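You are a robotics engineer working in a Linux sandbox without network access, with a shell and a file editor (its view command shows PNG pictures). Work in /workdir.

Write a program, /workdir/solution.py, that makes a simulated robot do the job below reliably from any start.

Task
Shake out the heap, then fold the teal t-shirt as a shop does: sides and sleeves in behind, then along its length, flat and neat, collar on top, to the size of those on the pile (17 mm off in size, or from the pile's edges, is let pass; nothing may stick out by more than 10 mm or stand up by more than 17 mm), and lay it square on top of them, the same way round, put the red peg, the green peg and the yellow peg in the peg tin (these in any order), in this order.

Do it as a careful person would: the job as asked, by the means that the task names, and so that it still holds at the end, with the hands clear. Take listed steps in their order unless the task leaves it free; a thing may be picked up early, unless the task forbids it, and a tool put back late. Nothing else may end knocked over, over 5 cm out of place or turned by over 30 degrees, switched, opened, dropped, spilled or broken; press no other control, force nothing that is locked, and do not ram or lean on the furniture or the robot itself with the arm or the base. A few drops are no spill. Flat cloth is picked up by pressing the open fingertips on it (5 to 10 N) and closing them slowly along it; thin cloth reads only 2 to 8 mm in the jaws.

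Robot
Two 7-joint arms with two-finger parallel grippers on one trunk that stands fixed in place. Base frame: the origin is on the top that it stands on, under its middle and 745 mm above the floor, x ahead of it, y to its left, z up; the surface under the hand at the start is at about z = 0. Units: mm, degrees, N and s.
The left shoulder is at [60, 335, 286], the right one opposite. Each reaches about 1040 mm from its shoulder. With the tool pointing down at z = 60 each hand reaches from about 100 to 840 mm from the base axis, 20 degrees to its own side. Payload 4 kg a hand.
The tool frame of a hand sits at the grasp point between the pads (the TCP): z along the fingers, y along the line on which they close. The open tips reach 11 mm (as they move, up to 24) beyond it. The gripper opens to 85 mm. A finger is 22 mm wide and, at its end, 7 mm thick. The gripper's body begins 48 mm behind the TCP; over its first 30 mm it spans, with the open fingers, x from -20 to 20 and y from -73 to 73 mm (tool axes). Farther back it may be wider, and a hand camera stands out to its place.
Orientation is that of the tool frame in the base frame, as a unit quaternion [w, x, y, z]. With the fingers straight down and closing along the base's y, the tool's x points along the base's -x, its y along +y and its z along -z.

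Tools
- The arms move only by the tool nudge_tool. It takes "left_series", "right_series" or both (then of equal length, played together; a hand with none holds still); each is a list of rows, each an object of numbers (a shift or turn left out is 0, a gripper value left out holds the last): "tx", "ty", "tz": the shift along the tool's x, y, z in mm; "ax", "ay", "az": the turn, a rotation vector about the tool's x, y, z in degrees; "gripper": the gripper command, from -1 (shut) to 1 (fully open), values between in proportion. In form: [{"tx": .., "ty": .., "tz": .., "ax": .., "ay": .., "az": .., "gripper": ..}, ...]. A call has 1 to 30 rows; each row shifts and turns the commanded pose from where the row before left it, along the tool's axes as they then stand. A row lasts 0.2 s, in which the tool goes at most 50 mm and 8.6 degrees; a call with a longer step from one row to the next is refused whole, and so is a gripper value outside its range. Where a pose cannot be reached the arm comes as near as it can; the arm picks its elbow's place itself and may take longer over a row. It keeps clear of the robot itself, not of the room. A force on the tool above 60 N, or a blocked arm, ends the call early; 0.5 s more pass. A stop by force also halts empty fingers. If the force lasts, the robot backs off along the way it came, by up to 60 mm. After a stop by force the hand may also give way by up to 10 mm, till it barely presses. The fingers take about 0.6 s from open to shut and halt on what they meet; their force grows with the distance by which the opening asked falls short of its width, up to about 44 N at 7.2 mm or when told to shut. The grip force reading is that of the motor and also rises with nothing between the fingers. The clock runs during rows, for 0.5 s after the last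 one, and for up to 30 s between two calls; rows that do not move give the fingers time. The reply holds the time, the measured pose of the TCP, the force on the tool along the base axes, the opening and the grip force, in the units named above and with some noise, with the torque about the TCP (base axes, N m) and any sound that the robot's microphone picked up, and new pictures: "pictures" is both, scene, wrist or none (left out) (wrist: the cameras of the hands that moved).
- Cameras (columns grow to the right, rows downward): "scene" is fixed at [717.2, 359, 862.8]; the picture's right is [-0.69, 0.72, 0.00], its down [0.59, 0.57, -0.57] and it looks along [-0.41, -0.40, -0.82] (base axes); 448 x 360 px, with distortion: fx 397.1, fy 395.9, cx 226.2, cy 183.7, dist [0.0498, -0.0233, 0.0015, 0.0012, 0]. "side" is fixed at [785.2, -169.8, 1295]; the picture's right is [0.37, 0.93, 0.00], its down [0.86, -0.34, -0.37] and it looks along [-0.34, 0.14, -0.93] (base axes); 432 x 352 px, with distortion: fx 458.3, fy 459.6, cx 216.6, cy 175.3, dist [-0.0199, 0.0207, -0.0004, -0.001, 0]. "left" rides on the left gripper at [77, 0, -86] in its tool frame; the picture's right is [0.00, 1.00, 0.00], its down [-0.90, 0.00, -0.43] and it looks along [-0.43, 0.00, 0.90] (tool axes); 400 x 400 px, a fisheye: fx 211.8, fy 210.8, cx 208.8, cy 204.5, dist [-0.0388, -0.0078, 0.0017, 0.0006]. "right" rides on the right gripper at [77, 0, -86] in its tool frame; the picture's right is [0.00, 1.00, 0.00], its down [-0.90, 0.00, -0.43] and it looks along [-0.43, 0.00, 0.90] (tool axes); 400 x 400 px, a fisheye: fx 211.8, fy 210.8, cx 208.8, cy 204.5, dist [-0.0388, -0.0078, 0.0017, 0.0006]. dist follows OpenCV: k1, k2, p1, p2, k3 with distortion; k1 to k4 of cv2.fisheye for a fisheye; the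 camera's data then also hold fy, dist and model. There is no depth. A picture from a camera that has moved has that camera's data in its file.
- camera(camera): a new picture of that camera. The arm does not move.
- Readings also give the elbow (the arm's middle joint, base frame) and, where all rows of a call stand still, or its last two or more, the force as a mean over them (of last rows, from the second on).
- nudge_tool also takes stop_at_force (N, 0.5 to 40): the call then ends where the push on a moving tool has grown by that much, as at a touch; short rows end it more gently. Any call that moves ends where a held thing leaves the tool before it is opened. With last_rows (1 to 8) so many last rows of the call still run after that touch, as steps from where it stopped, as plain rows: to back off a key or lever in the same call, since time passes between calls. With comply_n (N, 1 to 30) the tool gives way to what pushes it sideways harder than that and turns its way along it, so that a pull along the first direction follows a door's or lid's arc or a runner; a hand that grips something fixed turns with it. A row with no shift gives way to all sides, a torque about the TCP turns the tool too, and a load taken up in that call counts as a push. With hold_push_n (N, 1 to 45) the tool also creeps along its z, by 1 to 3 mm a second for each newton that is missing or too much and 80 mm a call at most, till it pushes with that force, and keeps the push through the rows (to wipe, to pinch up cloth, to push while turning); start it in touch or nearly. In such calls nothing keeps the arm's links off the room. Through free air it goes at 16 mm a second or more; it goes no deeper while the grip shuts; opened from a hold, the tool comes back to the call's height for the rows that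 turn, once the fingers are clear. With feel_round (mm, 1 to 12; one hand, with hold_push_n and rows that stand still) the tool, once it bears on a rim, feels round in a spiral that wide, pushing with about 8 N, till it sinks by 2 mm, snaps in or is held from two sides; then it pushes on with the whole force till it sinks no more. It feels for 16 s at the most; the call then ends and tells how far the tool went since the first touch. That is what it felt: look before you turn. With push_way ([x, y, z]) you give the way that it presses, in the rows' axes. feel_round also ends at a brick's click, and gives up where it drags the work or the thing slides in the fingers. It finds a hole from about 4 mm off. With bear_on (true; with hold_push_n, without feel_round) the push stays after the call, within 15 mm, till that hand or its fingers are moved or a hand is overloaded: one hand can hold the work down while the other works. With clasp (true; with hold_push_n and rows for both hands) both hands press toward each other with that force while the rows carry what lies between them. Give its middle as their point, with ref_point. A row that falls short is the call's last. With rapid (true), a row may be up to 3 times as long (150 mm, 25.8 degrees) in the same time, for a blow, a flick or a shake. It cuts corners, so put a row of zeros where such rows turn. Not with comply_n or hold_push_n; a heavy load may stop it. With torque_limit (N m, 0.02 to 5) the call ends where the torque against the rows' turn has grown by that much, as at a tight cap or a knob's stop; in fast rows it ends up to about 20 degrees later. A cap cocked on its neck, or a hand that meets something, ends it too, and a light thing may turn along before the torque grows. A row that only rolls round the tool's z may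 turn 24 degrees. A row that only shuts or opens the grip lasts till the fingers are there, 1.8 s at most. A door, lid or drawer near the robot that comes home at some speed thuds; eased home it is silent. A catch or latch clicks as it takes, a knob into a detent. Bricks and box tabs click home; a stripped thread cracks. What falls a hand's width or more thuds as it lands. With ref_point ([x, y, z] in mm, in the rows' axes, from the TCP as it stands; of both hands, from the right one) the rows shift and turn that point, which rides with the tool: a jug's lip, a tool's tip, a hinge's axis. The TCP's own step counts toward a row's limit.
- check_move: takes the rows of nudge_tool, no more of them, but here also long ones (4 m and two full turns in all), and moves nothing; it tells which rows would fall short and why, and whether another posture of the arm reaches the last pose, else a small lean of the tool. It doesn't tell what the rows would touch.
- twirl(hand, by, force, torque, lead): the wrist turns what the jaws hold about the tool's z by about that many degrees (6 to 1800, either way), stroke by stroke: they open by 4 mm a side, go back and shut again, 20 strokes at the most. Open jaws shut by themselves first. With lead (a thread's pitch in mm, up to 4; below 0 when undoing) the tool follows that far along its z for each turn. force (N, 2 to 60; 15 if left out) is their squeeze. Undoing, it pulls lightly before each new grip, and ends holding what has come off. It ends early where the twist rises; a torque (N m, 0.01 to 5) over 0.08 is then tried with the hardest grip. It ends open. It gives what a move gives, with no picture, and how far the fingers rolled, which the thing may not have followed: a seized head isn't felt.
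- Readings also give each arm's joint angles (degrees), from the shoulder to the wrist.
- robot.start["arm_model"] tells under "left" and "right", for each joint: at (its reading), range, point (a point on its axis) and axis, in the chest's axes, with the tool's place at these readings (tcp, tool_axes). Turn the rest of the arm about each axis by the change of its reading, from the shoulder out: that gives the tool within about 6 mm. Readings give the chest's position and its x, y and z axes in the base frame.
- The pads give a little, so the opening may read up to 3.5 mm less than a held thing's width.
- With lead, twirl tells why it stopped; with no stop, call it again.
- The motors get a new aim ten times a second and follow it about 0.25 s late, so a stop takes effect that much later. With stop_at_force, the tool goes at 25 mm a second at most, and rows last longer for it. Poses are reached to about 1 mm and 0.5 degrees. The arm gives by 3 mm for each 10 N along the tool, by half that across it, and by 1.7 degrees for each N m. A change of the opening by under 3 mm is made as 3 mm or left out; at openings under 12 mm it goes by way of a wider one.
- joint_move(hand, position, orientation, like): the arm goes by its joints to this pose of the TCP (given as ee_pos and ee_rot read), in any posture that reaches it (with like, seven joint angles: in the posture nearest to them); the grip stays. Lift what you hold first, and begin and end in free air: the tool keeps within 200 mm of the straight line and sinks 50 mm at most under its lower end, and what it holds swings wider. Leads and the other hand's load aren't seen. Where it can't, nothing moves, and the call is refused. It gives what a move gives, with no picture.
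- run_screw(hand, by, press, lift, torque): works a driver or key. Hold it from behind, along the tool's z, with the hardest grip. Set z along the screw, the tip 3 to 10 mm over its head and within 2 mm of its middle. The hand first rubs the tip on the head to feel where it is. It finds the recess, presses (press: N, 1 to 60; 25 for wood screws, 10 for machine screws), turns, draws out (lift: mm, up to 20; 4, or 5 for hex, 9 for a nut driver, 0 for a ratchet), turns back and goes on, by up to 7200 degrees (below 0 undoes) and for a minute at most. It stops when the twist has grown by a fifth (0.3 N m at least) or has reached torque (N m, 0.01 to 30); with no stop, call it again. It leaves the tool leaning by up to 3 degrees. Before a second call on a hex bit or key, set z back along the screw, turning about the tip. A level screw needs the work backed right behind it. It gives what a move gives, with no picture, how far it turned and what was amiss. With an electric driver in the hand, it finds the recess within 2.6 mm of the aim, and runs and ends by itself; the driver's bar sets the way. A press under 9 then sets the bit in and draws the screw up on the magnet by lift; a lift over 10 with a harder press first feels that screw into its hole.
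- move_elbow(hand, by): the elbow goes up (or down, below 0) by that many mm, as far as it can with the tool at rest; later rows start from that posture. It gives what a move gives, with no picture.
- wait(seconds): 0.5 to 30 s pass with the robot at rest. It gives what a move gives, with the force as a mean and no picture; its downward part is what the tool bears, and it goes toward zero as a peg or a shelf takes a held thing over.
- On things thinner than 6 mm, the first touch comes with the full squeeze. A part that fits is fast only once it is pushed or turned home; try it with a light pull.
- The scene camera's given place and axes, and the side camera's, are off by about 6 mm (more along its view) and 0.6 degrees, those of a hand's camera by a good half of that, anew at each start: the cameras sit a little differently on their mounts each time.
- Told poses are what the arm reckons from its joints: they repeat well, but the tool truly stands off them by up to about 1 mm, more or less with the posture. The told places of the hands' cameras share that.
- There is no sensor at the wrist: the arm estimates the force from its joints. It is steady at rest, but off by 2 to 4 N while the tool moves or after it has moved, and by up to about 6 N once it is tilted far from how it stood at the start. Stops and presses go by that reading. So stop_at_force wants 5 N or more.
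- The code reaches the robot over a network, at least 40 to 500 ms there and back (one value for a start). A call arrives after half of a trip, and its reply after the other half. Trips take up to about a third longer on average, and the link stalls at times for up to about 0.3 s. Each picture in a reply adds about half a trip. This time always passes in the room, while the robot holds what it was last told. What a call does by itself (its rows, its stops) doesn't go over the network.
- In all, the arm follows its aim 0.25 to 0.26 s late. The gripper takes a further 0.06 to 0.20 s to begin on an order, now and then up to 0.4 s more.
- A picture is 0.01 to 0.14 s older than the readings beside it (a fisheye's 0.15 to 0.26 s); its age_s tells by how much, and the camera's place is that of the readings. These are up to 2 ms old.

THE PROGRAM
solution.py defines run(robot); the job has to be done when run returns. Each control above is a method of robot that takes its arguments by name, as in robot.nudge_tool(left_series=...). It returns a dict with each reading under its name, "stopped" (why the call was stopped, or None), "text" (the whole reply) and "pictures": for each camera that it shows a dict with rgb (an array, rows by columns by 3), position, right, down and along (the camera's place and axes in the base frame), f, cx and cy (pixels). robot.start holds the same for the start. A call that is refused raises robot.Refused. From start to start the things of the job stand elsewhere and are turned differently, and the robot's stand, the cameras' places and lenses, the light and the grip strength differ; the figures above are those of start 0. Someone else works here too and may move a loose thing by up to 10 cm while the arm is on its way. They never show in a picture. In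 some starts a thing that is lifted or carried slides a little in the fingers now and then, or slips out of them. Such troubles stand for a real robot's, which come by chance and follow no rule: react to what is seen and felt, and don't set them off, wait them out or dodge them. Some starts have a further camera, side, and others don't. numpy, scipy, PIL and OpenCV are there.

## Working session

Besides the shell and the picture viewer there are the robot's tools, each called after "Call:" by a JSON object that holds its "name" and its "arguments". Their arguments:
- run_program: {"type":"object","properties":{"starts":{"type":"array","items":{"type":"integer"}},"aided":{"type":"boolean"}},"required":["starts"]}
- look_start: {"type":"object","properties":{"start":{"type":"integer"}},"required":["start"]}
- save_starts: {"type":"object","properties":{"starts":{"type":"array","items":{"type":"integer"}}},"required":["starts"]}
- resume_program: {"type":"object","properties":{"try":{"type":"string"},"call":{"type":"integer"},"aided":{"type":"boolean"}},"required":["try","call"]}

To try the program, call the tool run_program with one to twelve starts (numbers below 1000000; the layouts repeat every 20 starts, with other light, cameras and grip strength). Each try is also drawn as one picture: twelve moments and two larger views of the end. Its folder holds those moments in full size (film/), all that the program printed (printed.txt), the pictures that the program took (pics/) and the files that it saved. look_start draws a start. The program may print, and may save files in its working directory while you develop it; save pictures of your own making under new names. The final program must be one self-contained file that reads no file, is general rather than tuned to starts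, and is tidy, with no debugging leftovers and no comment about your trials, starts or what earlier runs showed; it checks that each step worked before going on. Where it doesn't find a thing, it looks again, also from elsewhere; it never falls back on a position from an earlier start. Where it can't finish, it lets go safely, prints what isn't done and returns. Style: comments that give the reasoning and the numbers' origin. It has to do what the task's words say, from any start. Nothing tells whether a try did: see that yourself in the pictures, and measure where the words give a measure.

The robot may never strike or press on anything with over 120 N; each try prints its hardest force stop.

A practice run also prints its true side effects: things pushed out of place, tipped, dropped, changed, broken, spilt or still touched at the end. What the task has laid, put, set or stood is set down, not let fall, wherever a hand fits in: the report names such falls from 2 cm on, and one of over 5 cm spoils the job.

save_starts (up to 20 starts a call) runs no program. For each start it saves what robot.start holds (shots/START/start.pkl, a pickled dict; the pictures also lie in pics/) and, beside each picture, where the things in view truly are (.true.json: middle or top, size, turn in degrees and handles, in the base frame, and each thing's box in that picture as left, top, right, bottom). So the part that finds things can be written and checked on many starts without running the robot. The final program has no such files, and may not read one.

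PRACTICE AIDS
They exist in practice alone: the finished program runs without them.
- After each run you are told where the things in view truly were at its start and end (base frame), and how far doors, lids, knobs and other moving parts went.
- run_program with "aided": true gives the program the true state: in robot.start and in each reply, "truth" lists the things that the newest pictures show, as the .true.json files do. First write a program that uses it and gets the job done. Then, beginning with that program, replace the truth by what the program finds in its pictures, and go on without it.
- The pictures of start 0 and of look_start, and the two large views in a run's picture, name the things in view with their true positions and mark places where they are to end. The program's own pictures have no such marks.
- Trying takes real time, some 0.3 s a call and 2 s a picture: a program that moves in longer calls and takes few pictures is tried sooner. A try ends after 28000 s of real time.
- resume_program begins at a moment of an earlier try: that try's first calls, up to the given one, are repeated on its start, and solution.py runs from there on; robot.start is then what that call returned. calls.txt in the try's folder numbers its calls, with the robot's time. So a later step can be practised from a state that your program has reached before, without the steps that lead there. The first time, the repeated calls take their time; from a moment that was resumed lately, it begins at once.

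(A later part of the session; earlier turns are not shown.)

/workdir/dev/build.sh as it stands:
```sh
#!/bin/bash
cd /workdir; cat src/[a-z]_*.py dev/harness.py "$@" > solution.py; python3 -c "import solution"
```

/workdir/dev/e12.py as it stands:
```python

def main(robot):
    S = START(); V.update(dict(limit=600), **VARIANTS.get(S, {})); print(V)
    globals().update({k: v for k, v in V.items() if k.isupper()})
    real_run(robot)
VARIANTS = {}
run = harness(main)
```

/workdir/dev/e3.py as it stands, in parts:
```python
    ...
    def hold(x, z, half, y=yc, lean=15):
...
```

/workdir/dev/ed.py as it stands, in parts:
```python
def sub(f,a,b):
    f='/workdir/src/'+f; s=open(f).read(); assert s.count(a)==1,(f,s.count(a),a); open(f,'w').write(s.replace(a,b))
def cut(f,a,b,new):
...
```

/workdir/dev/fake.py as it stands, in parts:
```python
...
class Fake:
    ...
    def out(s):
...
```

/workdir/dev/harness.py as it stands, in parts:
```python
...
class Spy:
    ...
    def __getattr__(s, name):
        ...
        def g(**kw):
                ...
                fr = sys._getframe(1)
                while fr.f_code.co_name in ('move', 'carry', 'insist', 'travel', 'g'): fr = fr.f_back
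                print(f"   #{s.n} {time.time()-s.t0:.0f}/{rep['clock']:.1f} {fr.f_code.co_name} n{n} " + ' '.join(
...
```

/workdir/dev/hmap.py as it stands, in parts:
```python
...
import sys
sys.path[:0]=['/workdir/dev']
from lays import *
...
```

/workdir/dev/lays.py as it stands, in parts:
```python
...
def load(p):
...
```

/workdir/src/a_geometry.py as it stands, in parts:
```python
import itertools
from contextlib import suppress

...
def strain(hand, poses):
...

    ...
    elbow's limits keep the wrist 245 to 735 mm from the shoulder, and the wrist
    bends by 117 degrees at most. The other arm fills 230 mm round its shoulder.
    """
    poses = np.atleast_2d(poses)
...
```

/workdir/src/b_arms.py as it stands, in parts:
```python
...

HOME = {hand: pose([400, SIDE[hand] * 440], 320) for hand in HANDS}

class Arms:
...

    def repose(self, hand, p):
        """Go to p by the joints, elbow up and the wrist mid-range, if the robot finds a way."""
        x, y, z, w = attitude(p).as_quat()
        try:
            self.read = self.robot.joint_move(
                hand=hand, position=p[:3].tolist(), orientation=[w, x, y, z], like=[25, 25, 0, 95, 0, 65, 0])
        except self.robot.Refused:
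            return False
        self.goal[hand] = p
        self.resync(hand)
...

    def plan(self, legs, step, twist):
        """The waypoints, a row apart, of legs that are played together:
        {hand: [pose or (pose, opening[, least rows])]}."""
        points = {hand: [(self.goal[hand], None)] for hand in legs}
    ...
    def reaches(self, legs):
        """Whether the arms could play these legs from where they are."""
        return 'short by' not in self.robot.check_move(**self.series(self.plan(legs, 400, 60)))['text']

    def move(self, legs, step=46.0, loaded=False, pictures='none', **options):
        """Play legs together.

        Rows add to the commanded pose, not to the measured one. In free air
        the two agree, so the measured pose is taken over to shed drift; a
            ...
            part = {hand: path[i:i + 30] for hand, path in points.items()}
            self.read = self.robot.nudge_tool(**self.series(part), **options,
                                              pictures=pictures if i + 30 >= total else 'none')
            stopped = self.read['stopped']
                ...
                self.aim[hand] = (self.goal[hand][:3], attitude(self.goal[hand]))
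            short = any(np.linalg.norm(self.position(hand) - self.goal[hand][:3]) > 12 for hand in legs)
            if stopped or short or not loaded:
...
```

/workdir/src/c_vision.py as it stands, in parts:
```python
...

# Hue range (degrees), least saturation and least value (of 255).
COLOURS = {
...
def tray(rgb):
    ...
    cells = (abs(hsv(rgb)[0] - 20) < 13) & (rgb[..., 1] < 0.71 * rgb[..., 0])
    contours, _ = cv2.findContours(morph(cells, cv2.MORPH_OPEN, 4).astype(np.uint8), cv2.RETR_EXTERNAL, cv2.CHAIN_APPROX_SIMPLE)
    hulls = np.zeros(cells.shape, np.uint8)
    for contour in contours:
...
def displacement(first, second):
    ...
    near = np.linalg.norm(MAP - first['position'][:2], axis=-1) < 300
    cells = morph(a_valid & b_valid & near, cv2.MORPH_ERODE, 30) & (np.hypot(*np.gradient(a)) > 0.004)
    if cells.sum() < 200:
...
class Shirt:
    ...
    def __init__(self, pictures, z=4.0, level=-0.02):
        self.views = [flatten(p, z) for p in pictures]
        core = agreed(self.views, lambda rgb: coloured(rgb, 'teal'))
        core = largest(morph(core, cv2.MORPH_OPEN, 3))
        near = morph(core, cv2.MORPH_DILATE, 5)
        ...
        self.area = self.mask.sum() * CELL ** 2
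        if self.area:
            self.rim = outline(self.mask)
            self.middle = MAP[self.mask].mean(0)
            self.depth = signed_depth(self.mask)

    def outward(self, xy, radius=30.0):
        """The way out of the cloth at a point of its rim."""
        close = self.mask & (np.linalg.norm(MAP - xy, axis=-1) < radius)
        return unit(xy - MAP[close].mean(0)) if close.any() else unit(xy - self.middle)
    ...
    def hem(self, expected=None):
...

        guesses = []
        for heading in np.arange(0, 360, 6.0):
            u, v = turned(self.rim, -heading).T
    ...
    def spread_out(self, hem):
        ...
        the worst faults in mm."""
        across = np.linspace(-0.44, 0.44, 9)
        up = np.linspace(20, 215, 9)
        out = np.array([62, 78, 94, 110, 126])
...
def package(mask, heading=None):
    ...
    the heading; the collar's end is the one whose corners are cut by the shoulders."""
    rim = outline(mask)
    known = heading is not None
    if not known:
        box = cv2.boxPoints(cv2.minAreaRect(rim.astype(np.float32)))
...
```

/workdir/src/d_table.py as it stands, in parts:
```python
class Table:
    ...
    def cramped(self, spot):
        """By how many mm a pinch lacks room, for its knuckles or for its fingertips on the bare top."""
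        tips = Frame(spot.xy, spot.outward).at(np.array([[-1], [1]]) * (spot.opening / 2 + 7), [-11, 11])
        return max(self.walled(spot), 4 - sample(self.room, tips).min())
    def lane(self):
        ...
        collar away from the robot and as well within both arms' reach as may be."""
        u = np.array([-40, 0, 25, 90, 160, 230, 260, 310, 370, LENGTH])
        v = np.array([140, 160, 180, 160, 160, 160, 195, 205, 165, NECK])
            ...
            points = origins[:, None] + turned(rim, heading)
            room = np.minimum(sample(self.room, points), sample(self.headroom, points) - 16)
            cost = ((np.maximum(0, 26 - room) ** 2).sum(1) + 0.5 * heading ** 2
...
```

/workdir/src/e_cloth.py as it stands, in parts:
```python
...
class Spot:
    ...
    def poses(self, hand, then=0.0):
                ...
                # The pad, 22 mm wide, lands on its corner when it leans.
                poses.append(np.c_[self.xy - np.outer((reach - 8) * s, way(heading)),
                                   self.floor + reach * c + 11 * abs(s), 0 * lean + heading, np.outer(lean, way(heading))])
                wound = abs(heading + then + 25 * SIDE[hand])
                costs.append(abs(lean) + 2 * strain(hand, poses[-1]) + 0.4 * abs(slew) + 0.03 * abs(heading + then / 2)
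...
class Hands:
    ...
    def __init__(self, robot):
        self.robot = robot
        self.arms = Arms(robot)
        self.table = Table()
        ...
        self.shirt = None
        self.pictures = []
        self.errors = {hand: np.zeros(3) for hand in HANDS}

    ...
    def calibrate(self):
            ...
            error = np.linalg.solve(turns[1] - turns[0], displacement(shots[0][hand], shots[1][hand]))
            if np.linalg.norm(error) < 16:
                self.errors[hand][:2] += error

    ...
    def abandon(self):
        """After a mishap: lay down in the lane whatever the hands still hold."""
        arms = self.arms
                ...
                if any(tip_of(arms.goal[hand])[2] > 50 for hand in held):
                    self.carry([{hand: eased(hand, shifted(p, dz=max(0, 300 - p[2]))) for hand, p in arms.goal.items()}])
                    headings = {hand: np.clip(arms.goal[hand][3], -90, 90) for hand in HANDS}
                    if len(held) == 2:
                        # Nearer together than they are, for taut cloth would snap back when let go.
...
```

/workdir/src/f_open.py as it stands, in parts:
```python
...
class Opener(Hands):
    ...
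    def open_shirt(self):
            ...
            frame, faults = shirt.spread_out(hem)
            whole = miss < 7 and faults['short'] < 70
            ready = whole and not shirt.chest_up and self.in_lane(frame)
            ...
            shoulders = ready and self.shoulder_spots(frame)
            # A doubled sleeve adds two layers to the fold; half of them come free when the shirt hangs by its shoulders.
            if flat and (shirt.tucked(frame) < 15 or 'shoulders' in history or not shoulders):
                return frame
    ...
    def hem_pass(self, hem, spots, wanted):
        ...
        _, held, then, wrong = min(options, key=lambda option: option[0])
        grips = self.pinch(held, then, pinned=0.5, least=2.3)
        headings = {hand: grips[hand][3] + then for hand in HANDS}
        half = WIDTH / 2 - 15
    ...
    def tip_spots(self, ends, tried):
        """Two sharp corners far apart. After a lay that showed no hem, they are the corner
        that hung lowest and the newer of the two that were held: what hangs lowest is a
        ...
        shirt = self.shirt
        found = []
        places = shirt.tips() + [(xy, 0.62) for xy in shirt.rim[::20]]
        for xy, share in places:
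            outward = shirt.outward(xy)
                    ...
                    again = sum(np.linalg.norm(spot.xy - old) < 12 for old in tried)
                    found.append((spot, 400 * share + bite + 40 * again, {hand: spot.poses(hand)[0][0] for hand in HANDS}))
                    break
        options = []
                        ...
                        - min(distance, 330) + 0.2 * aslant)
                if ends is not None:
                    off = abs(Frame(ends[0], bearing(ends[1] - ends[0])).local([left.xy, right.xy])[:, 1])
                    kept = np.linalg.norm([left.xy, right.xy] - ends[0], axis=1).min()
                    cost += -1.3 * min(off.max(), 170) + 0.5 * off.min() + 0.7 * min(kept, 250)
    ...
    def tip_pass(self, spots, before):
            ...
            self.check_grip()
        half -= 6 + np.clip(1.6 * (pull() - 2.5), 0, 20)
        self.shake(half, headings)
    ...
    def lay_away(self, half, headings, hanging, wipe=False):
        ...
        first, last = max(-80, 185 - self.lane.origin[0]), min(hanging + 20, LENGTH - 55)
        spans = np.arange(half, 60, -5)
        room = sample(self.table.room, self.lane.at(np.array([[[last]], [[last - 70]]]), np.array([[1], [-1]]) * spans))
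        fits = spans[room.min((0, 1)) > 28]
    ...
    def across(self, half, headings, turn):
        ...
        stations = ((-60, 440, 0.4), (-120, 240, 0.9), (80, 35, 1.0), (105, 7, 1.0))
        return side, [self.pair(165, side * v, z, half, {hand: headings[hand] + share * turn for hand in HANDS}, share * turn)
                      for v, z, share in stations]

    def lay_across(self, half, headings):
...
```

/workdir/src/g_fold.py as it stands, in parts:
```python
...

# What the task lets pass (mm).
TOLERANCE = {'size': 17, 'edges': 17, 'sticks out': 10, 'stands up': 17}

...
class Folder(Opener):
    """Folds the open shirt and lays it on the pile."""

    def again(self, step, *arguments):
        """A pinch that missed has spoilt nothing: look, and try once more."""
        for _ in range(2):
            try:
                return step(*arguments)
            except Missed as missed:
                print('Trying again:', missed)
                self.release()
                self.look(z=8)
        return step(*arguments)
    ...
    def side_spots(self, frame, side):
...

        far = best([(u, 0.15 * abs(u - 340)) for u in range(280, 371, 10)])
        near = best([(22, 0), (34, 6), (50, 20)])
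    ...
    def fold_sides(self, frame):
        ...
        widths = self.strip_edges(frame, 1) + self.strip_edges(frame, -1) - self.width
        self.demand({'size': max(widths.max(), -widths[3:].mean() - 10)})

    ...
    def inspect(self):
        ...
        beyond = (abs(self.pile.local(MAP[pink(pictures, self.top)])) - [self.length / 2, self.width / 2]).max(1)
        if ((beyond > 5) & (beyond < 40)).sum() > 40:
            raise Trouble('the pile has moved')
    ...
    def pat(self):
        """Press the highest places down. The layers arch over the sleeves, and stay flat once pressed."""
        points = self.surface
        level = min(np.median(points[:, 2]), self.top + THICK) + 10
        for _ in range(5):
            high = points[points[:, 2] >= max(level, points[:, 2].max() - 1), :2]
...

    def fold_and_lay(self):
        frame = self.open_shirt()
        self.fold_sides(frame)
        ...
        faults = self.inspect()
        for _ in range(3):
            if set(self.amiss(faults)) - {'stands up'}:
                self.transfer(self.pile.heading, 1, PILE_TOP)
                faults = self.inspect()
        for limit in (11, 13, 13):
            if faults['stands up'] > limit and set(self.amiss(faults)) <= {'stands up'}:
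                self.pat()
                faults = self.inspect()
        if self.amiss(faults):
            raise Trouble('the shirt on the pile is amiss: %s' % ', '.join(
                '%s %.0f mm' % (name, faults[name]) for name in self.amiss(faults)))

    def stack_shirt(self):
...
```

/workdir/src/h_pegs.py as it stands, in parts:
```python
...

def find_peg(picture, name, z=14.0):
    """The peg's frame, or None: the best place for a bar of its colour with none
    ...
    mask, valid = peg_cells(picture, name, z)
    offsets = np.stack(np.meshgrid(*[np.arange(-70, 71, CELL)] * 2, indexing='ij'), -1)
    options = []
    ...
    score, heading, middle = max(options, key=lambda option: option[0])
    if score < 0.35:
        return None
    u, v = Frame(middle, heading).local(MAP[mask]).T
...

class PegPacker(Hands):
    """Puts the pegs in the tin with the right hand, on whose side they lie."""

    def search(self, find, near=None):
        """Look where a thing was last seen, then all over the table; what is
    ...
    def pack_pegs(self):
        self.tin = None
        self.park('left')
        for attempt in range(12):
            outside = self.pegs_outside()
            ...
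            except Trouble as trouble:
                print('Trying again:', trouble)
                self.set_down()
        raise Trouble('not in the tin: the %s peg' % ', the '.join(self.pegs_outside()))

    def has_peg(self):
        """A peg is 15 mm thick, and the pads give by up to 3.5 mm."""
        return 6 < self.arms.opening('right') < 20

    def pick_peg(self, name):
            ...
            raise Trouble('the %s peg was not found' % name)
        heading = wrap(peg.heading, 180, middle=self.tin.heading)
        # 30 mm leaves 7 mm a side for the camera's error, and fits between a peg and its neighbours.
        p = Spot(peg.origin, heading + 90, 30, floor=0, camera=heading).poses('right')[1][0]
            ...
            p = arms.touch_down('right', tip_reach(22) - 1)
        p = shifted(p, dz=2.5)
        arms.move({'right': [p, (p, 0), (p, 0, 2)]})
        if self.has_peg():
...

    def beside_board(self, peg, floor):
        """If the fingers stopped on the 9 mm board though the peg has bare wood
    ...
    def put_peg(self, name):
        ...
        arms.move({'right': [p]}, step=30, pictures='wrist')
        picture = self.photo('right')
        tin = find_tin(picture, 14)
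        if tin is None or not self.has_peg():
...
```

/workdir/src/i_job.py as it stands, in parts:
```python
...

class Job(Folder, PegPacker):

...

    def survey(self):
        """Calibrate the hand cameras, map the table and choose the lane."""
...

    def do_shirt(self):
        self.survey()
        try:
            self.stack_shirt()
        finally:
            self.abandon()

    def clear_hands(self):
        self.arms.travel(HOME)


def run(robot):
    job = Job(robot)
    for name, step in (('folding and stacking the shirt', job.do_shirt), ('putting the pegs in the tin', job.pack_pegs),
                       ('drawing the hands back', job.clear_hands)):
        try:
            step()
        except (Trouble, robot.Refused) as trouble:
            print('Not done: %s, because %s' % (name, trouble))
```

```bash
cd /workdir/dev; cat > /tmp/ed1.py <<'EOF'
import sys; sys.path.insert(0,'/workdir/dev')
from ed import *
# ---- docstring
sub(A,'import itertools\n','''"""Shake out the teal t-shirt, fold it, lay it on the pile, and put the pegs in the tin.

The two hand cameras, calibrated against themselves, draw a map of the table. On
it a clear lane is chosen, in which the shirt is lifted, shaken and laid down
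until it lies open and face down. Both sides are folded in to the pile's width,
the hem is folded over them to the pile's length, and the shirt is turned over
on its way to the pile. There it is measured by the task's own terms: it is
patted down, laid anew or folded anew if it is amiss. The pegs come last.

Lengths are in mm, angles in degrees and forces in N, in the base frame. Where
there is a choice, each option gets a cost in mm of shortfall, and the cheapest wins.
"""
import itertools
''')
# ---- refusals are troubles like any other
sub(B,'''    def repose(self, hand, p):
        """Go to p by the joints, elbow up and the wrist mid-range, if the robot finds a way."""
        x, y, z, w = attitude(p).as_quat()
        try:
            self.read = self.robot.joint_move(
                hand=hand, position=p[:3].tolist(), orientation=[w, x, y, z], like=[25, 25, 0, 95, 0, 65, 0])
        except self.robot.Refused:
            return False
''','''    def call(self, control, **arguments):
        try:
            return getattr(self.robot, control)(**arguments)
        except self.robot.Refused as refusal:
            raise Trouble('the robot refused a move: %s' % refusal) from refusal

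    def repose(self, hand, p):
        """Go to p by the joints, elbow up and the wrist mid-range, if the robot finds a way."""
        x, y, z, w = attitude(p).as_quat()
        try:
            self.read = self.call('joint_move', hand=hand, position=p[:3].tolist(), orientation=[w, x, y, z],
                                  like=[25, 25, 0, 95, 0, 65, 0])
        except Trouble:
            return False
''')
sub(B,"self.robot.check_move(**self.series(self.plan(legs, 400, 60)))['text']","self.call('check_move', **self.series(self.plan(legs, 400, 60)))['text']")
sub(B,'''            self.read = self.robot.nudge_tool(**self.series(part), **options,
                                              pictures=pictures if i + 30 >= total else 'none')''','''            self.read = self.call('nudge_tool', **self.series(part), **options,
                                  pictures=pictures if i + 30 >= total else 'none')''')
sub(B,'''        """Play legs together.

''','''        """Play legs together, in rows just under the robot's limits of 50 mm and 8.6 degrees.

''')
sub(B,'''            short = any(''','''            # A load of 40 N bends the arm by 12 mm; more than that is a pose not reached.
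            short = any(''')
sub(E,'''        self.robot = robot
        self.arms''','''        self.arms''')
sub(C,'''    contours, _ = cv2.findContours(morph(cells, cv2.MORPH_OPEN, 4).astype(np.uint8), cv2.RETR_EXTERNAL, cv2.CHAIN_APPROX_SIMPLE)
''','''    cells = morph(cells, cv2.MORPH_OPEN, 4).astype(np.uint8)
    contours, _ = cv2.findContours(cells, cv2.RETR_EXTERNAL, cv2.CHAIN_APPROX_SIMPLE)
''')
sub(C,'''    rim = outline(mask)
    known = heading is not None
''','''    if mask.sum() * CELL ** 2 < 20000:
        raise Trouble('less than half of a folded shirt is in view')
    rim = outline(mask)
    known = heading is not None
''')
sub(C,'''        if self.area:
            self.rim = outline(self.mask)
            self.middle = MAP[self.mask].mean(0)
            self.depth = signed_depth(self.mask)
''','''        self.depth = signed_depth(self.mask)
        if self.area:
            self.rim = outline(self.mask)
            self.middle = MAP[self.mask].mean(0)
''')
sub(E,'''                poses.append(np.c_[self.xy - np.outer((reach - 8) * s, way(heading)),
                                   self.floor + reach * c + 11 * abs(s), 0 * lean + heading, np.outer(lean, way(heading))])
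''','''                xy, z = self.xy - np.outer((reach - 8) * s, way(heading)), self.floor + reach * c + 11 * abs(s)
                poses.append(np.c_[xy, z, 0 * lean + heading, np.outer(lean, way(heading))])
''')
sub(E,'''                    self.carry([{hand: eased(hand, shifted(p, dz=max(0, 300 - p[2]))) for hand, p in arms.goal.items()}])
''','''                    self.carry([{hand: eased(hand, shifted(p, dz=max(0, 300 - p[2])))
                                 for hand, p in arms.goal.items()}])
''')
sub(F,'''            # A doubled sleeve adds two layers to the fold; half of them come free when the shirt hangs by its shoulders.
''','''            # A doubled sleeve adds two layers to the fold; it can drop free when the shirt hangs by its shoulders.
''')
sub(F,'''                    found.append((spot, 400 * share + bite + 40 * again, {hand: spot.poses(hand)[0][0] for hand in HANDS}))
''','''                    reach = {hand: spot.poses(hand)[0][0] for hand in HANDS}
                    found.append((spot, 400 * share + bite + 40 * again, reach))
''')
sub(F,'''        return side, [self.pair(165, side * v, z, half, {hand: headings[hand] + share * turn for hand in HANDS}, share * turn)
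                      for v, z, share in stations]
''','''        return side, [self.pair(165, side * v, z, half, {hand: headings[hand] + share * turn for hand in HANDS},
                                share * turn) for v, z, share in stations]
''')
# ---- re-lays, patience
sub(G,'''        for _ in range(3):
            if set(self.amiss(faults)) - {'stands up'}:
                self.transfer''','''        # Each time it hangs, the flaps slide out by about 10 mm; a third time would spoil its size.
        for _ in range(2):
            if set(self.amiss(faults)) - {'stands up'}:
                self.transfer''')
sub(G,'''        for limit in (11, 13, 13):
''','''        # Patting costs nothing, so it begins well under the 17 mm that are let pass.
        for limit in (11, 13, 13):
''')
sub(G,'''        if self.amiss(faults):
            raise Trouble('the shirt on the pile is amiss: %s' % ', '.join(
                '%s %.0f mm' % (name, faults[name]) for name in self.amiss(faults)))
''','''        self.accept(faults)
''')
sub(G,'''    def fold_and_lay(self):
''','''    def accept(self, faults):
        report = ', '.join('%s %.0f mm' % fault for fault in faults.items())
        if self.amiss(faults):
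            raise Trouble('the shirt on the pile is amiss: ' + report)
        print('The shirt lies on the pile:', report)

    def fold_and_lay(self):
''')
sub(G,'''                print('Trying again:', trouble)
                self.abandon()
        self.last_attempt = True
''','''                print('Folding anew:', trouble)
                self.abandon()
            if self.arms.read['clock'] > PATIENCE:
                break
        self.strictness, self.last_attempt = 1.0, True
''')
sub(G,'''
# What the task lets pass (mm).''','''PATIENCE = 1800.0    # seconds, six attempts' worth, after which only one more is made

# What the task lets pass (mm).''')
sub(G,'''    """Folds the open shirt and lays it on the pile."""

''','''    """Folds the open shirt and lays it on the pile."""

    def __init__(self, robot):
        super().__init__(robot)
        self.pile = None                 # its frame, and below it what else find_pile measures
        self.length = self.width = self.top = self.edges = None
        self.surface = None              # points on the top of the shirt that lies on it
        self.strictness = 1.0            # the share of the task's tolerances that is let pass
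        self.last_attempt = False

''')
sub(E,'''        self.pictures = []
''','''        self.pictures = []               # of the last look with both hands
        self.picture = None              # of the last look with one
''')
# ---- pegs
sub(H,'''class PegPacker(Hands):
    """Puts the pegs in the tin with the right hand, on whose side they lie."""

''','''class PegPacker(Folder):
    """Puts the pegs in the tin with the right hand, on whose side they lie."""

    def __init__(self, robot):
        super().__init__(robot)
        self.tin = None
        self.pegs = {}                   # where each was seen from above the tin, if at all
        self.packed = {}

''')
sub(H,'''        self.tin = None
        self.park('left')
''','''        """One after the other, till all three are seen in the tin; each gets four tries."""
        self.park('left')
''')
cut(H,'''        heading = wrap(peg.heading, 180, middle=self.tin.heading)
''','''        p = shifted(p, dz=2.5)
''','''        # Of the two ways round, the one nearer to the tin's, with the camera rather away from the pile.
        heading = wrap(peg.heading, 180, middle=self.tin.heading / 3)
        # 30 mm leaves 7 mm a side for the camera's error, and fits between a peg and its neighbours.
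        p = Spot(peg.origin, heading + 90, 30, floor=0, camera=heading).poses('right')[1][0]
        arms.move({'right': [(shifted(p, dz=CARRY + 20), 30), shifted(p, dz=30)]})
        lowest = p[2] - 1
        p = arms.touch_down('right', lowest)
        # A peg beside the 9 mm board lies below the finger that has landed on the board. It is
        # nudged away 6 mm at a time, no farther than need be, for the table's edge may be near.
        away = self.bare_side(peg)
        for _ in range(5):
            if away is not None and p[2] > lowest + 6:
                p = shifted(p, dz=1.5)
                arms.move({'right': [p, (shifted(p, *(9 * away)), None, 3), shifted(p, *(6 * away))]})
                p = arms.touch_down('right', lowest)
''')
cut(H,'''    def beside_board(self, peg, floor):''','''        picture = self.photo('right')
''','''    def bare_side(self, peg):
        """The way to the side of a peg that has more bare wood, if that comes right up to it."""
        wood = wooden(flatten(self.picture, 5)[0])
        shares = [sample(wood, peg.at(np.arange(-10, 11, 4.0), side * np.arange(13, 34, 4.0)[:, None])).mean(1)
                  for side in (1, -1)]
        side = int(shares[1].sum() > shares[0].sum())
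        return way(peg.heading + 90 - 180 * side) if shares[side][0] > 0.7 else None

    def off_pile(self, poses):
        """How near a peg that is held in these poses comes to the pile."""
        if self.pile is None:
            return np.inf
        ends = np.array([tip_of(p)[:2] + end * PEG_LENGTH / 2 * way(p[3]) for p in poses for end in (-1, 0, 1)])
        beyond = abs(self.pile.local(ends)) - [self.length / 2, self.width / 2]
        return np.linalg.norm(np.maximum(beyond, 0), axis=1).min()

    def put_peg(self, name):
        arms = self.arms
        grip = arms.goal['right']
        lean = grip[4:] @ way(grip[3])
        # First with the camera, 77 mm from the tool, over the tin: that may have been moved, and the
        # peg may have slid. The peg is carried lower than the pile is high, so it keeps 35 mm from it.
        views = [tip_pose('right', self.tin.origin - 77 * way(heading), CARRY, heading, lean * way(heading))
                 for heading in range(-90, 91, 15)]
        p = min(views, key=lambda view: abs(view[3] - self.tin.heading)
                + 10 * max(0, 35 - self.off_pile(np.linspace(grip, view, 9)[1:])))
        heading = p[3]
        arms.move({'right': [p]}, step=30, pictures='wrist')
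''')
cut(I,'''class Job(Folder, PegPacker):''','''    def survey(self):''','''class Job(PegPacker):

    stacked = False

''')
cut(I,'''    def do_shirt(self):''',None,'''    def do_shirt(self):
        self.survey()
        try:
            self.stack_shirt()
            self.stacked = True
        finally:
            self.abandon()

    def check_shirt(self):
        """The pegs were handled close to the pile."""
        if self.stacked:
            self.strictness = 1.0
            self.accept(self.inspect())

    def clear_hands(self):
        self.arms.travel(HOME)


def run(robot):
    job = Job(robot)
    for name, step in (('folding and stacking the shirt', job.do_shirt),
                       ('putting the pegs in the tin', job.pack_pegs),
                       ('leaving the shirt neat on the pile', job.check_shirt),
                       ('drawing the hands back', job.clear_hands)):
        try:
            step()
        except Trouble as trouble:
            print('Not done: %s, because %s' % (name, trouble))
''')
EOF
python3 /tmp/ed1.py; cd /workdir; sed -n '/^class PegPacker/,$p' src/h_pegs.py
```

```text
class PegPacker(Folder):
    """Puts the pegs in the tin with the right hand, on whose side they lie."""

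    def __init__(self, robot):
        super().__init__(robot)
        self.tin = None
        self.pegs = {}                   # where each was seen from above the tin, if at all
        self.packed = {}

    def search(self, find, near=None):
        """Look where a thing was last seen, then all over the table; what is
        found from high up is looked at again from 240 mm straight above it."""
        if near is not None:
            found = find(self.view_from_above(near, 155))
            if found and np.linalg.norm(found.origin - near) < 40:
                return found
        for xy in ((580, -380), (580, -60), (330, -480), (330, -120), (470, 200)):
            found = find(self.view_from_above(np.array(xy, float), 320))
            if found:
                found = find(self.view_from_above(found.origin, 155))
            if found:
                return found
        return None

    def locate_tin(self):
        self.tin = self.search(lambda picture: find_tin(picture, 40), self.tin and self.tin.origin)
        if self.tin is None:
            raise Trouble('the peg tin was not found')

    def in_tin(self, peg):
        """Both ends within the walls; a peg that leans on the rim has one beyond them."""
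        ends = self.tin.local(peg.at(np.array([-1, 1]) * (PEG_LENGTH / 2 - 3), 0))
        return (abs(ends) < np.array(TIN) / 2 - 2).all()

    def pegs_outside(self):
        self.locate_tin()
        self.pegs = {name: find_peg(self.picture, name, TIN_FLOOR + 8) for name in PEGS}
        self.packed = {name: peg for name, peg in self.pegs.items() if peg and self.in_tin(peg)}
        return [name for name in PEGS if name not in self.packed]

    def pack_pegs(self):
        """One after the other, till all three are seen in the tin; each gets four tries."""
        self.park('left')
        for attempt in range(12):
            outside = self.pegs_outside()
            if not outside:
                return
            name = outside[attempt % len(outside)]
            try:
                self.pick_peg(name)
                self.put_peg(name)
            except Trouble as trouble:
                print('Trying again:', trouble)
                self.set_down()
        raise Trouble('not in the tin: the %s peg' % ', the '.join(self.pegs_outside()))

    def has_peg(self):
        """A peg is 15 mm thick, and the pads give by up to 3.5 mm."""
        return 6 < self.arms.opening('right') < 20

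    def pick_peg(self, name):
        arms = self.arms
        peg = self.search(lambda picture: find_peg(picture, name), self.pegs[name] and self.pegs[name].origin)
        if peg is None:
            raise Trouble('the %s peg was not found' % name)
        # Of the two ways round, the one nearer to the tin's, with the camera rather away from the pile.
        heading = wrap(peg.heading, 180, middle=self.tin.heading / 3)
        # 30 mm leaves 7 mm a side for the camera's error, and fits between a peg and its neighbours.
        p = Spot(peg.origin, heading + 90, 30, floor=0, camera=heading).poses('right')[1][0]
        arms.move({'right': [(shifted(p, dz=CARRY + 20), 30), shifted(p, dz=30)]})
        lowest = p[2] - 1
        p = arms.touch_down('right', lowest)
        # A peg beside the 9 mm board lies below the finger that has landed on the board. It is
        # nudged away 6 mm at a time, no farther than need be, for the table's edge may be near.
        away = self.bare_side(peg)
        for _ in range(5):
            if away is not None and p[2] > lowest + 6:
                p = shifted(p, dz=1.5)
                arms.move({'right': [p, (shifted(p, *(9 * away)), None, 3), shifted(p, *(6 * away))]})
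                p = arms.touch_down('right', lowest)
        p = shifted(p, dz=2.5)
        arms.move({'right': [p, (p, 0), (p, 0, 2)]})
        if self.has_peg():
            arms.move({'right': [shifted(p, dz=CARRY - tip_of(p)[2])]}, step=20)
        if not self.has_peg():
            raise Trouble('the %s peg is not in the fingers' % name)

    def bare_side(self, peg):
        """The way to the side of a peg that has more bare wood, if that comes right up to it."""
        wood = wooden(flatten(self.picture, 5)[0])
        shares = [sample(wood, peg.at(np.arange(-10, 11, 4.0), side * np.arange(13, 34, 4.0)[:, None])).mean(1)
                  for side in (1, -1)]
        side = int(shares[1].sum() > shares[0].sum())
        return way(peg.heading + 90 - 180 * side) if shares[side][0] > 0.7 else None

    def off_pile(self, poses):
        """How near a peg that is held in these poses comes to the pile."""
        if self.pile is None:
            return np.inf
        ends = np.array([tip_of(p)[:2] + end * PEG_LENGTH / 2 * way(p[3]) for p in poses for end in (-1, 0, 1)])
        beyond = abs(self.pile.local(ends)) - [self.length / 2, self.width / 2]
        return np.linalg.norm(np.maximum(beyond, 0), axis=1).min()

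    def put_peg(self, name):
        arms = self.arms
        grip = arms.goal['right']
        lean = grip[4:] @ way(grip[3])
        # First with the camera, 77 mm from the tool, over the tin: that may have been moved, and the
        # peg may have slid. The peg is carried lower than the pile is high, so it keeps 35 mm from it.
        views = [tip_pose('right', self.tin.origin - 77 * way(heading), CARRY, heading, lean * way(heading))
                 for heading in range(-90, 91, 15)]
        p = min(views, key=lambda view: abs(view[3] - self.tin.heading)
                + 10 * max(0, 35 - self.off_pile(np.linspace(grip, view, 9)[1:])))
        heading = p[3]
        arms.move({'right': [p]}, step=30, pictures='wrist')
        picture = self.photo('right')
        tin = find_tin(picture, 14)
        if tin is None or not self.has_peg():
            raise Trouble('the tin has moved, or the peg has slipped')
        self.tin = tin
        u, v = Frame(tip_of(p)[:2], heading).local(MAP[peg_cells(picture, name, CARRY + 6)[0]]).T
        end = u[(abs(v) < 10) & (u < 75)]
        slid = np.clip(end.max() - PEG_LENGTH / 2, -20, 20) if len(end) else 0.0
        # The walls leave 18 mm to either side of the middle for a peg and the opening fingers.
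        taken = [tin.local(peg.origin)[1] for peg in self.packed.values()]
        slot = max((18, -18, 0), key=lambda v: min([abs(v - other) for other in taken], default=0))
        heading = wrap(tin.heading, 180, middle=heading)
        p = tip_pose('right', tin.at(0, slot) - slid * way(heading), CARRY, heading, lean * way(heading))
        arms.move({'right': [p, shifted(p, dz=TIN_RIM + 6 - CARRY)]}, step=30)
        p = arms.touch_down('right', p[2] - CARRY + TIN_FLOOR + 1)
        self.let_peg_go(p)

    def let_peg_go(self, p):
        p = shifted(p, dz=1.5)
        self.arms.insist({'right': [(p, 24), (p, 24, 2), (shifted(p, dz=70), 24, 3)]})

    def set_down(self):
        """After a mishap: a peg still held goes back on whatever is beneath it."""
        try:
            p = self.arms.touch_down('right', tip_reach(0)) if self.has_peg() else self.arms.goal['right']
            self.let_peg_go(p)
        except Trouble as trouble:
            print(trouble)
```

```bash
cd /workdir/dev; cat > /tmp/ed2.py <<'EOF'
import sys; sys.path.insert(0,'/workdir/dev')
from ed import *
sub(A,"for hand in HANDS}\nPEGS","for hand in HANDS}      # as the robot's data give them\nPEGS")
sub(A,'''    bends by 117 degrees at most. The other arm fills 230 mm round its shoulder.
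''','''    bends by 117 degrees at most; margins of 25 mm and 10 degrees or so are kept
    to these. The other arm fills 230 mm round its shoulder.
''')
sub(B,'''HOME = {hand''','''# Out to the sides and above all that is on the table.
HOME = {hand''')
sub(B,'''    def plan(self, legs, step, twist):
        """The waypoints, a row apart, of legs that are played together:
        {hand: [pose or (pose, opening[, least rows])]}."""''','''    def plan(self, legs, step, twist):
        """The waypoints, at most step mm and twist degrees apart, of legs that are
        played together: {hand: [pose or (pose, opening[, least rows])]}."""''')
sub(C,'''# Hue range (degrees), least saturation and least value (of 255).''','''# Hue range (degrees), least saturation and least value (of 255), once the colour cast is
# taken out. They reach from the thing's look in full light to its look in shade.''')
sub(C,'''    cells = morph(a_valid & b_valid & near''','''    # Only the edges of coloured things tell a shift; the third unknown is a change of cast.
    cells = morph(a_valid & b_valid & near''')
sub(C,'''        core = agreed(self.views, lambda rgb: coloured(rgb, 'teal'))
''','''        # The hue finds the cloth; the level then places its edge, up to 5 mm farther out.
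        core = agreed(self.views, lambda rgb: coloured(rgb, 'teal'))
''')
sub(C,'''        guesses = []
''','''        # A first guess for every heading, from the outline's lower end and the sides above it.
        guesses = []
''')
sub(C,'''        across = np.linspace(-0.44, 0.44, 9)
''','''        # Points on the hem, on the sides below the armpits, on the shoulders and in the 17 mm notch of the neck.
        across = np.linspace(-0.44, 0.44, 9)
''')
sub(D,'''        u = np.array([-40, 0,''','''        # The open shirt's outline, widened where the hands pinch it.
        u = np.array([-40, 0,''')
sub(D,'''            room = np.minimum(''','''            # 26 mm of bare top all round leave room for a finger; the knuckles want 16 more beside tall things.
            room = np.minimum(''')
sub(D,'''        """By how many mm a pinch lacks room, for its knuckles or for its fingertips on the bare top."""''',
 '''        """By how many mm a pinch lacks room, for its knuckles or for its fingertips
        (7 by 22 mm) on the bare top. 4 mm are allowed for the map's error."""''')
sub(E,'''                wound = abs(''','''                # Upright is best; a roll of over 135 degrees from mid-range nears the wrist's end.
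                wound = abs(''')
sub(E,'''            if np.linalg.norm(error) < 16:
''','''            # The told error is about 4 mm and 0.4 degrees, 5 mm in all; thrice that is a false match.
            if np.linalg.norm(error) < 16:
''')
sub(E,'''        """After a mishap: lay down in the lane whatever the hands still hold."""''',
 '''        """After a mishap: lay down in the lane whatever the hands still hold. It is
        lifted clear first, so that it sweeps nothing along, and drawn out as it comes down."""''')
sub(F,'''            whole = miss < 7''','''            # An outline that misses the hem's shape by under 7 mm, or 14 where one is expected, is the hem.
            whole = miss < 7''')
sub(F,'''        """Two sharp corners far apart. After a lay''','''        """Two sharp corners far apart. After a lay''')
sub(F,'''        found = []
        places =''','''        found = []
        # Failing corners, any place on the rim will do, rated a little worse than a straight edge.
        places =''')
sub(F,'''                if ends is not None:
''','''                if ends is not None:
                    # One far from the line that was held, the other on it and near the newer end.
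''')
sub(F,'''        half -= 6 +''','''        # Slack again, else the shake would pluck it from the fingers.
        half -= 6 +''')
sub(F,'''        spans = np.arange(half, 60, -5)
''','''        # The hands draw together at the end if they would come down on something.
        spans = np.arange(half, 60, -5)
''')
sub(F,'''        grips = self.pinch(held, then, pinned=0.5, least=2.3)
''','''        # Under 2.3 mm the jaws have only one of the hem's two layers.
        grips = self.pinch(held, then, pinned=0.5, least=2.3)
''')
sub(G,'''        far = best([''','''        # The sleeves reach out between 280 and 370 mm from the hem.
        far = best([''')
sub(G,'''        self.demand({'size': max(widths''','''        # A strip that is too narrow spreads again by up to 10 mm when it hangs.
        self.demand({'size': max(widths''')
sub(G,'''        if ((beyond > 5)''','''        # 40 cells of pink, 1.6 cm2, more than 5 mm beyond where the pile was measured.
        if ((beyond > 5)''')
sub(G,'''        points = self.surface
''','''        points = self.surface
        # Places 10 mm and more above the rest; the fingertips flatten about 32 mm round them.
''')
sub(H,'''    offsets = np.stack''','''    # A peg is 90 by 15 mm: the bar lies within it, the flanks and ends just outside.
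    offsets = np.stack''')
sub(H,'''    if score < 0.35:
''','''    # The slot between its legs, and its shade, may take more than half of the colour.
    if score < 0.35:
''')
sub(H,'''        p = shifted(p, dz=2.5)
''','''        # The fingertips reach out as they shut, and must not jam on the top.
        p = shifted(p, dz=2.5)
''')
sub(H,'''    def let_peg_go(self, p):
''','''    def let_peg_go(self, p):
        """24 mm free the peg and keep the fingers off the tin's walls."""
''')
sub(H,'''def find_peg(picture, name, z=14.0):''','''def find_peg(picture, name, z=14.0):''')
EOF
python3 /tmp/ed2.py; cd /workdir; awk 'length>120{print FILENAME": "FNR": "length}' src/*; dev/build.sh dev/e12.py; python3 /tmp/fk2.py; tail -3 /tmp/fk/x_start7/log.txt | cut -c1-200; python3 -m pyflakes --version; cat src/[a-z]_*.py > /tmp/clean.py; wc /tmp/clean.py
```

```text
real 11 
   #80 11/161.9 call n1 L[400,440,320] w85.0 f[0,0,0] j[-70,92,148] e662 R[282,-39,504] w3.5 f[0,0,0] j[-12,84,136] e693 |
   #81 11/167.2 call n24 L[400,440,420] w85.0 f[0,0,0] j[-70,92,148] e662 R[285,212,36] w3.5 f[0,0,0] j[-12,84,136] e693 |
   #82 11/168.7 call n5 L[400,440,420] w85.0 f[0,0,0] j[-70,92,148] e662 R[285,212,126] w34.0 f[0,0,0] j[-12,84,136] e693 |
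 1818 11737 91212 /tmp/clean.py
python3.13: No module named pyflakes
```

```bash
cd /workdir; sed -i "s/('move', 'carry', 'insist', 'travel', 'g')/('move', 'carry', 'insist', 'travel', 'g', 'call')/" dev/harness.py; cat runs/014_start111/pics/169_right.json; cat > /tmp/pg.py <<'E'
import sys,json,glob,os
sys.path[:0]=['/workdir/dev']
from lays import *
from fake import Fake
def pic(f):
    j=json.load(open(f[:-4]+'.json')); p={k:(np.array(v) if isinstance(v,list) else v) for k,v in j.items()}; p['rgb']=cv2.imread(f)[...,::-1].copy(); return balanced(p)
J=Job(Fake(7))
for f,n in (('111/pics/169','yellow'),('111/pics/189','yellow'),('111/pics/198','yellow'),('111/pics/178','green'),('111/pics/158','red'),('107/pics/158','red')):
    J.picture=pic(f'/workdir/runs/014_start{f}_right.png'); g=find_peg(J.picture,n); print(f,n,g.origin.round(),round(g.heading),J.bare_side(g))
for s in range(20):
    T={}
    for f in glob.glob(f'/workdir/shots/{s}/pics/*.true.json'):
        for x in json.load(open(f))['things']:
            if 'centre' in x: T[x['name']]=x
    k=T.get('folded pink t-shirt'); t=T.get('peg tin')
    if not t: continue
    J.pile=Frame(k['centre'][:2],k['yaw']-90); J.length,J.width=226,186; J.tin=Frame(t['centre'][:2],wrap(t['yaw'],180)); out=[]
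    for n in PEGS:
        q=T[n+' peg']; h=wrap(q['yaw'],180,J.tin.heading/3); grip=shifted(Spot(q['centre'][:2],h+90,30,floor=0,camera=h).poses('right')[1][0],dz=60); lean=grip[4:]@way(grip[3])
        views=[tip_pose('right',J.tin.origin-77*way(hh),CARRY,hh,lean*way(hh)) for hh in range(-90,91,15)]
        p=min(views,key=lambda v:abs(v[3]-J.tin.heading)+10*max(0,35-J.off_pile(np.linspace(grip,v,9)[1:])))
        out.append((round(h),round(lean),round(p[3]),round(J.off_pile(np.linspace(grip,p,9)))))
    print(s,round(J.tin.heading),out)
E
python3 /tmp/pg.py
```

```text
{"position": [635.4, -248.0, 240.7], "right": [-0.0025, -1.0, 0.0027], "down": [-0.9028, 0.0034, 0.43], "along": [-0.43, -0.0014, -0.9029], "f": 211.8, "cx": 208.8, "cy": 204.5, "fy": 210.8, "dist": [-0.0388, -0.0078, 0.0017, 0.0006], "model": "fisheye", "age_s": 0.25}111/pics/169 yellow [ 625. -235.] 1 [-0.02399633  0.99971205]
111/pics/189 yellow [ 622. -228.] 1 [-0.01533745  0.99988237]
111/pics/198 yellow [ 626. -246.] 3 [-0.04945924  0.99877614]
111/pics/178 green [ 654. -336.] 165 None
111/pics/158 red [ 606. -385.] 6 None
107/pics/158 red [ 664. -145.] 87 [ 0.99856121 -0.05362374]
0 4 [(-7, 0, 0, 76), (5, 0, 0, 76), (-26, 0, 0, 76)]
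1 7 [(11, 0, 0, 82), (4, 0, 0, 68), (-85, 0, 0, 65)]
2 -6 [(-13, 0, 0, 110), (12, 0, 0, 93), (-6, 0, 0, 69)]
3 10 [(4, 0, 15, 39), (-2, 0, 15, 37), (0, 0, 30, 42)]
4 -2 [(-15, 0, 0, 60), (-5, 0, 0, 60), (-2, 0, 0, 57)]
5 -5 [(-1, 0, 30, 40), (-8, 0, -45, 56), (-5, 0, -45, 56)]
6 -2 [(2, 0, 0, 99), (-5, 0, 0, 71), (-46, 0, 0, 66)]
7 5 [(87, 0, 0, 75), (2, 0, 0, 38), (7, 0, 15, 38)]
8 0 [(4, 0, 0, 52), (-3, 0, 15, 37), (-53, 0, -60, 46)]
9 4 [(8, 0, 0, 51), (1, 0, 0, 51), (-23, 0, 0, 51)]
11 2 [(6, 0, 0, 75), (-14, 0, 0, 72), (2, 0, 0, 49)]
12 4 [(8, 0, 15, 36), (22, 0, 15, 35), (4, 0, 30, 40)]
13 3 [(-88, 0, 15, 36), (16, 0, 45, 35), (-12, 0, 30, 44)]
14 1 [(-45, 0, 45, 38), (88, 0, 30, 58), (1, 0, 30, 41)]
15 4 [(15, 0, 0, 35), (2, 0, 0, 35), (-55, 0, 0, 35)]
16 -4 [(-9, 0, 0, 70), (-78, 0, -30, 35), (78, 0, 0, 72)]
17 1 [(3, 0, 0, 47), (27, 0, 0, 53), (1, 0, 15, 35)]
18 -89 [(3, 0, -90, 89), (-3, 0, -90, 89), (17, 0, -90, 89)]
19 -1 [(3, 0, 0, 34), (27, 0, 0, 35), (-1, 0, 30, 44)]
```

```bash
cd /workdir; cat src/[a-z]_*.py > solution.py; python3 -c "import solution"; mkdir -p old/src_run015; cp src/* old/src_run015/
```

```text
(no output)
```

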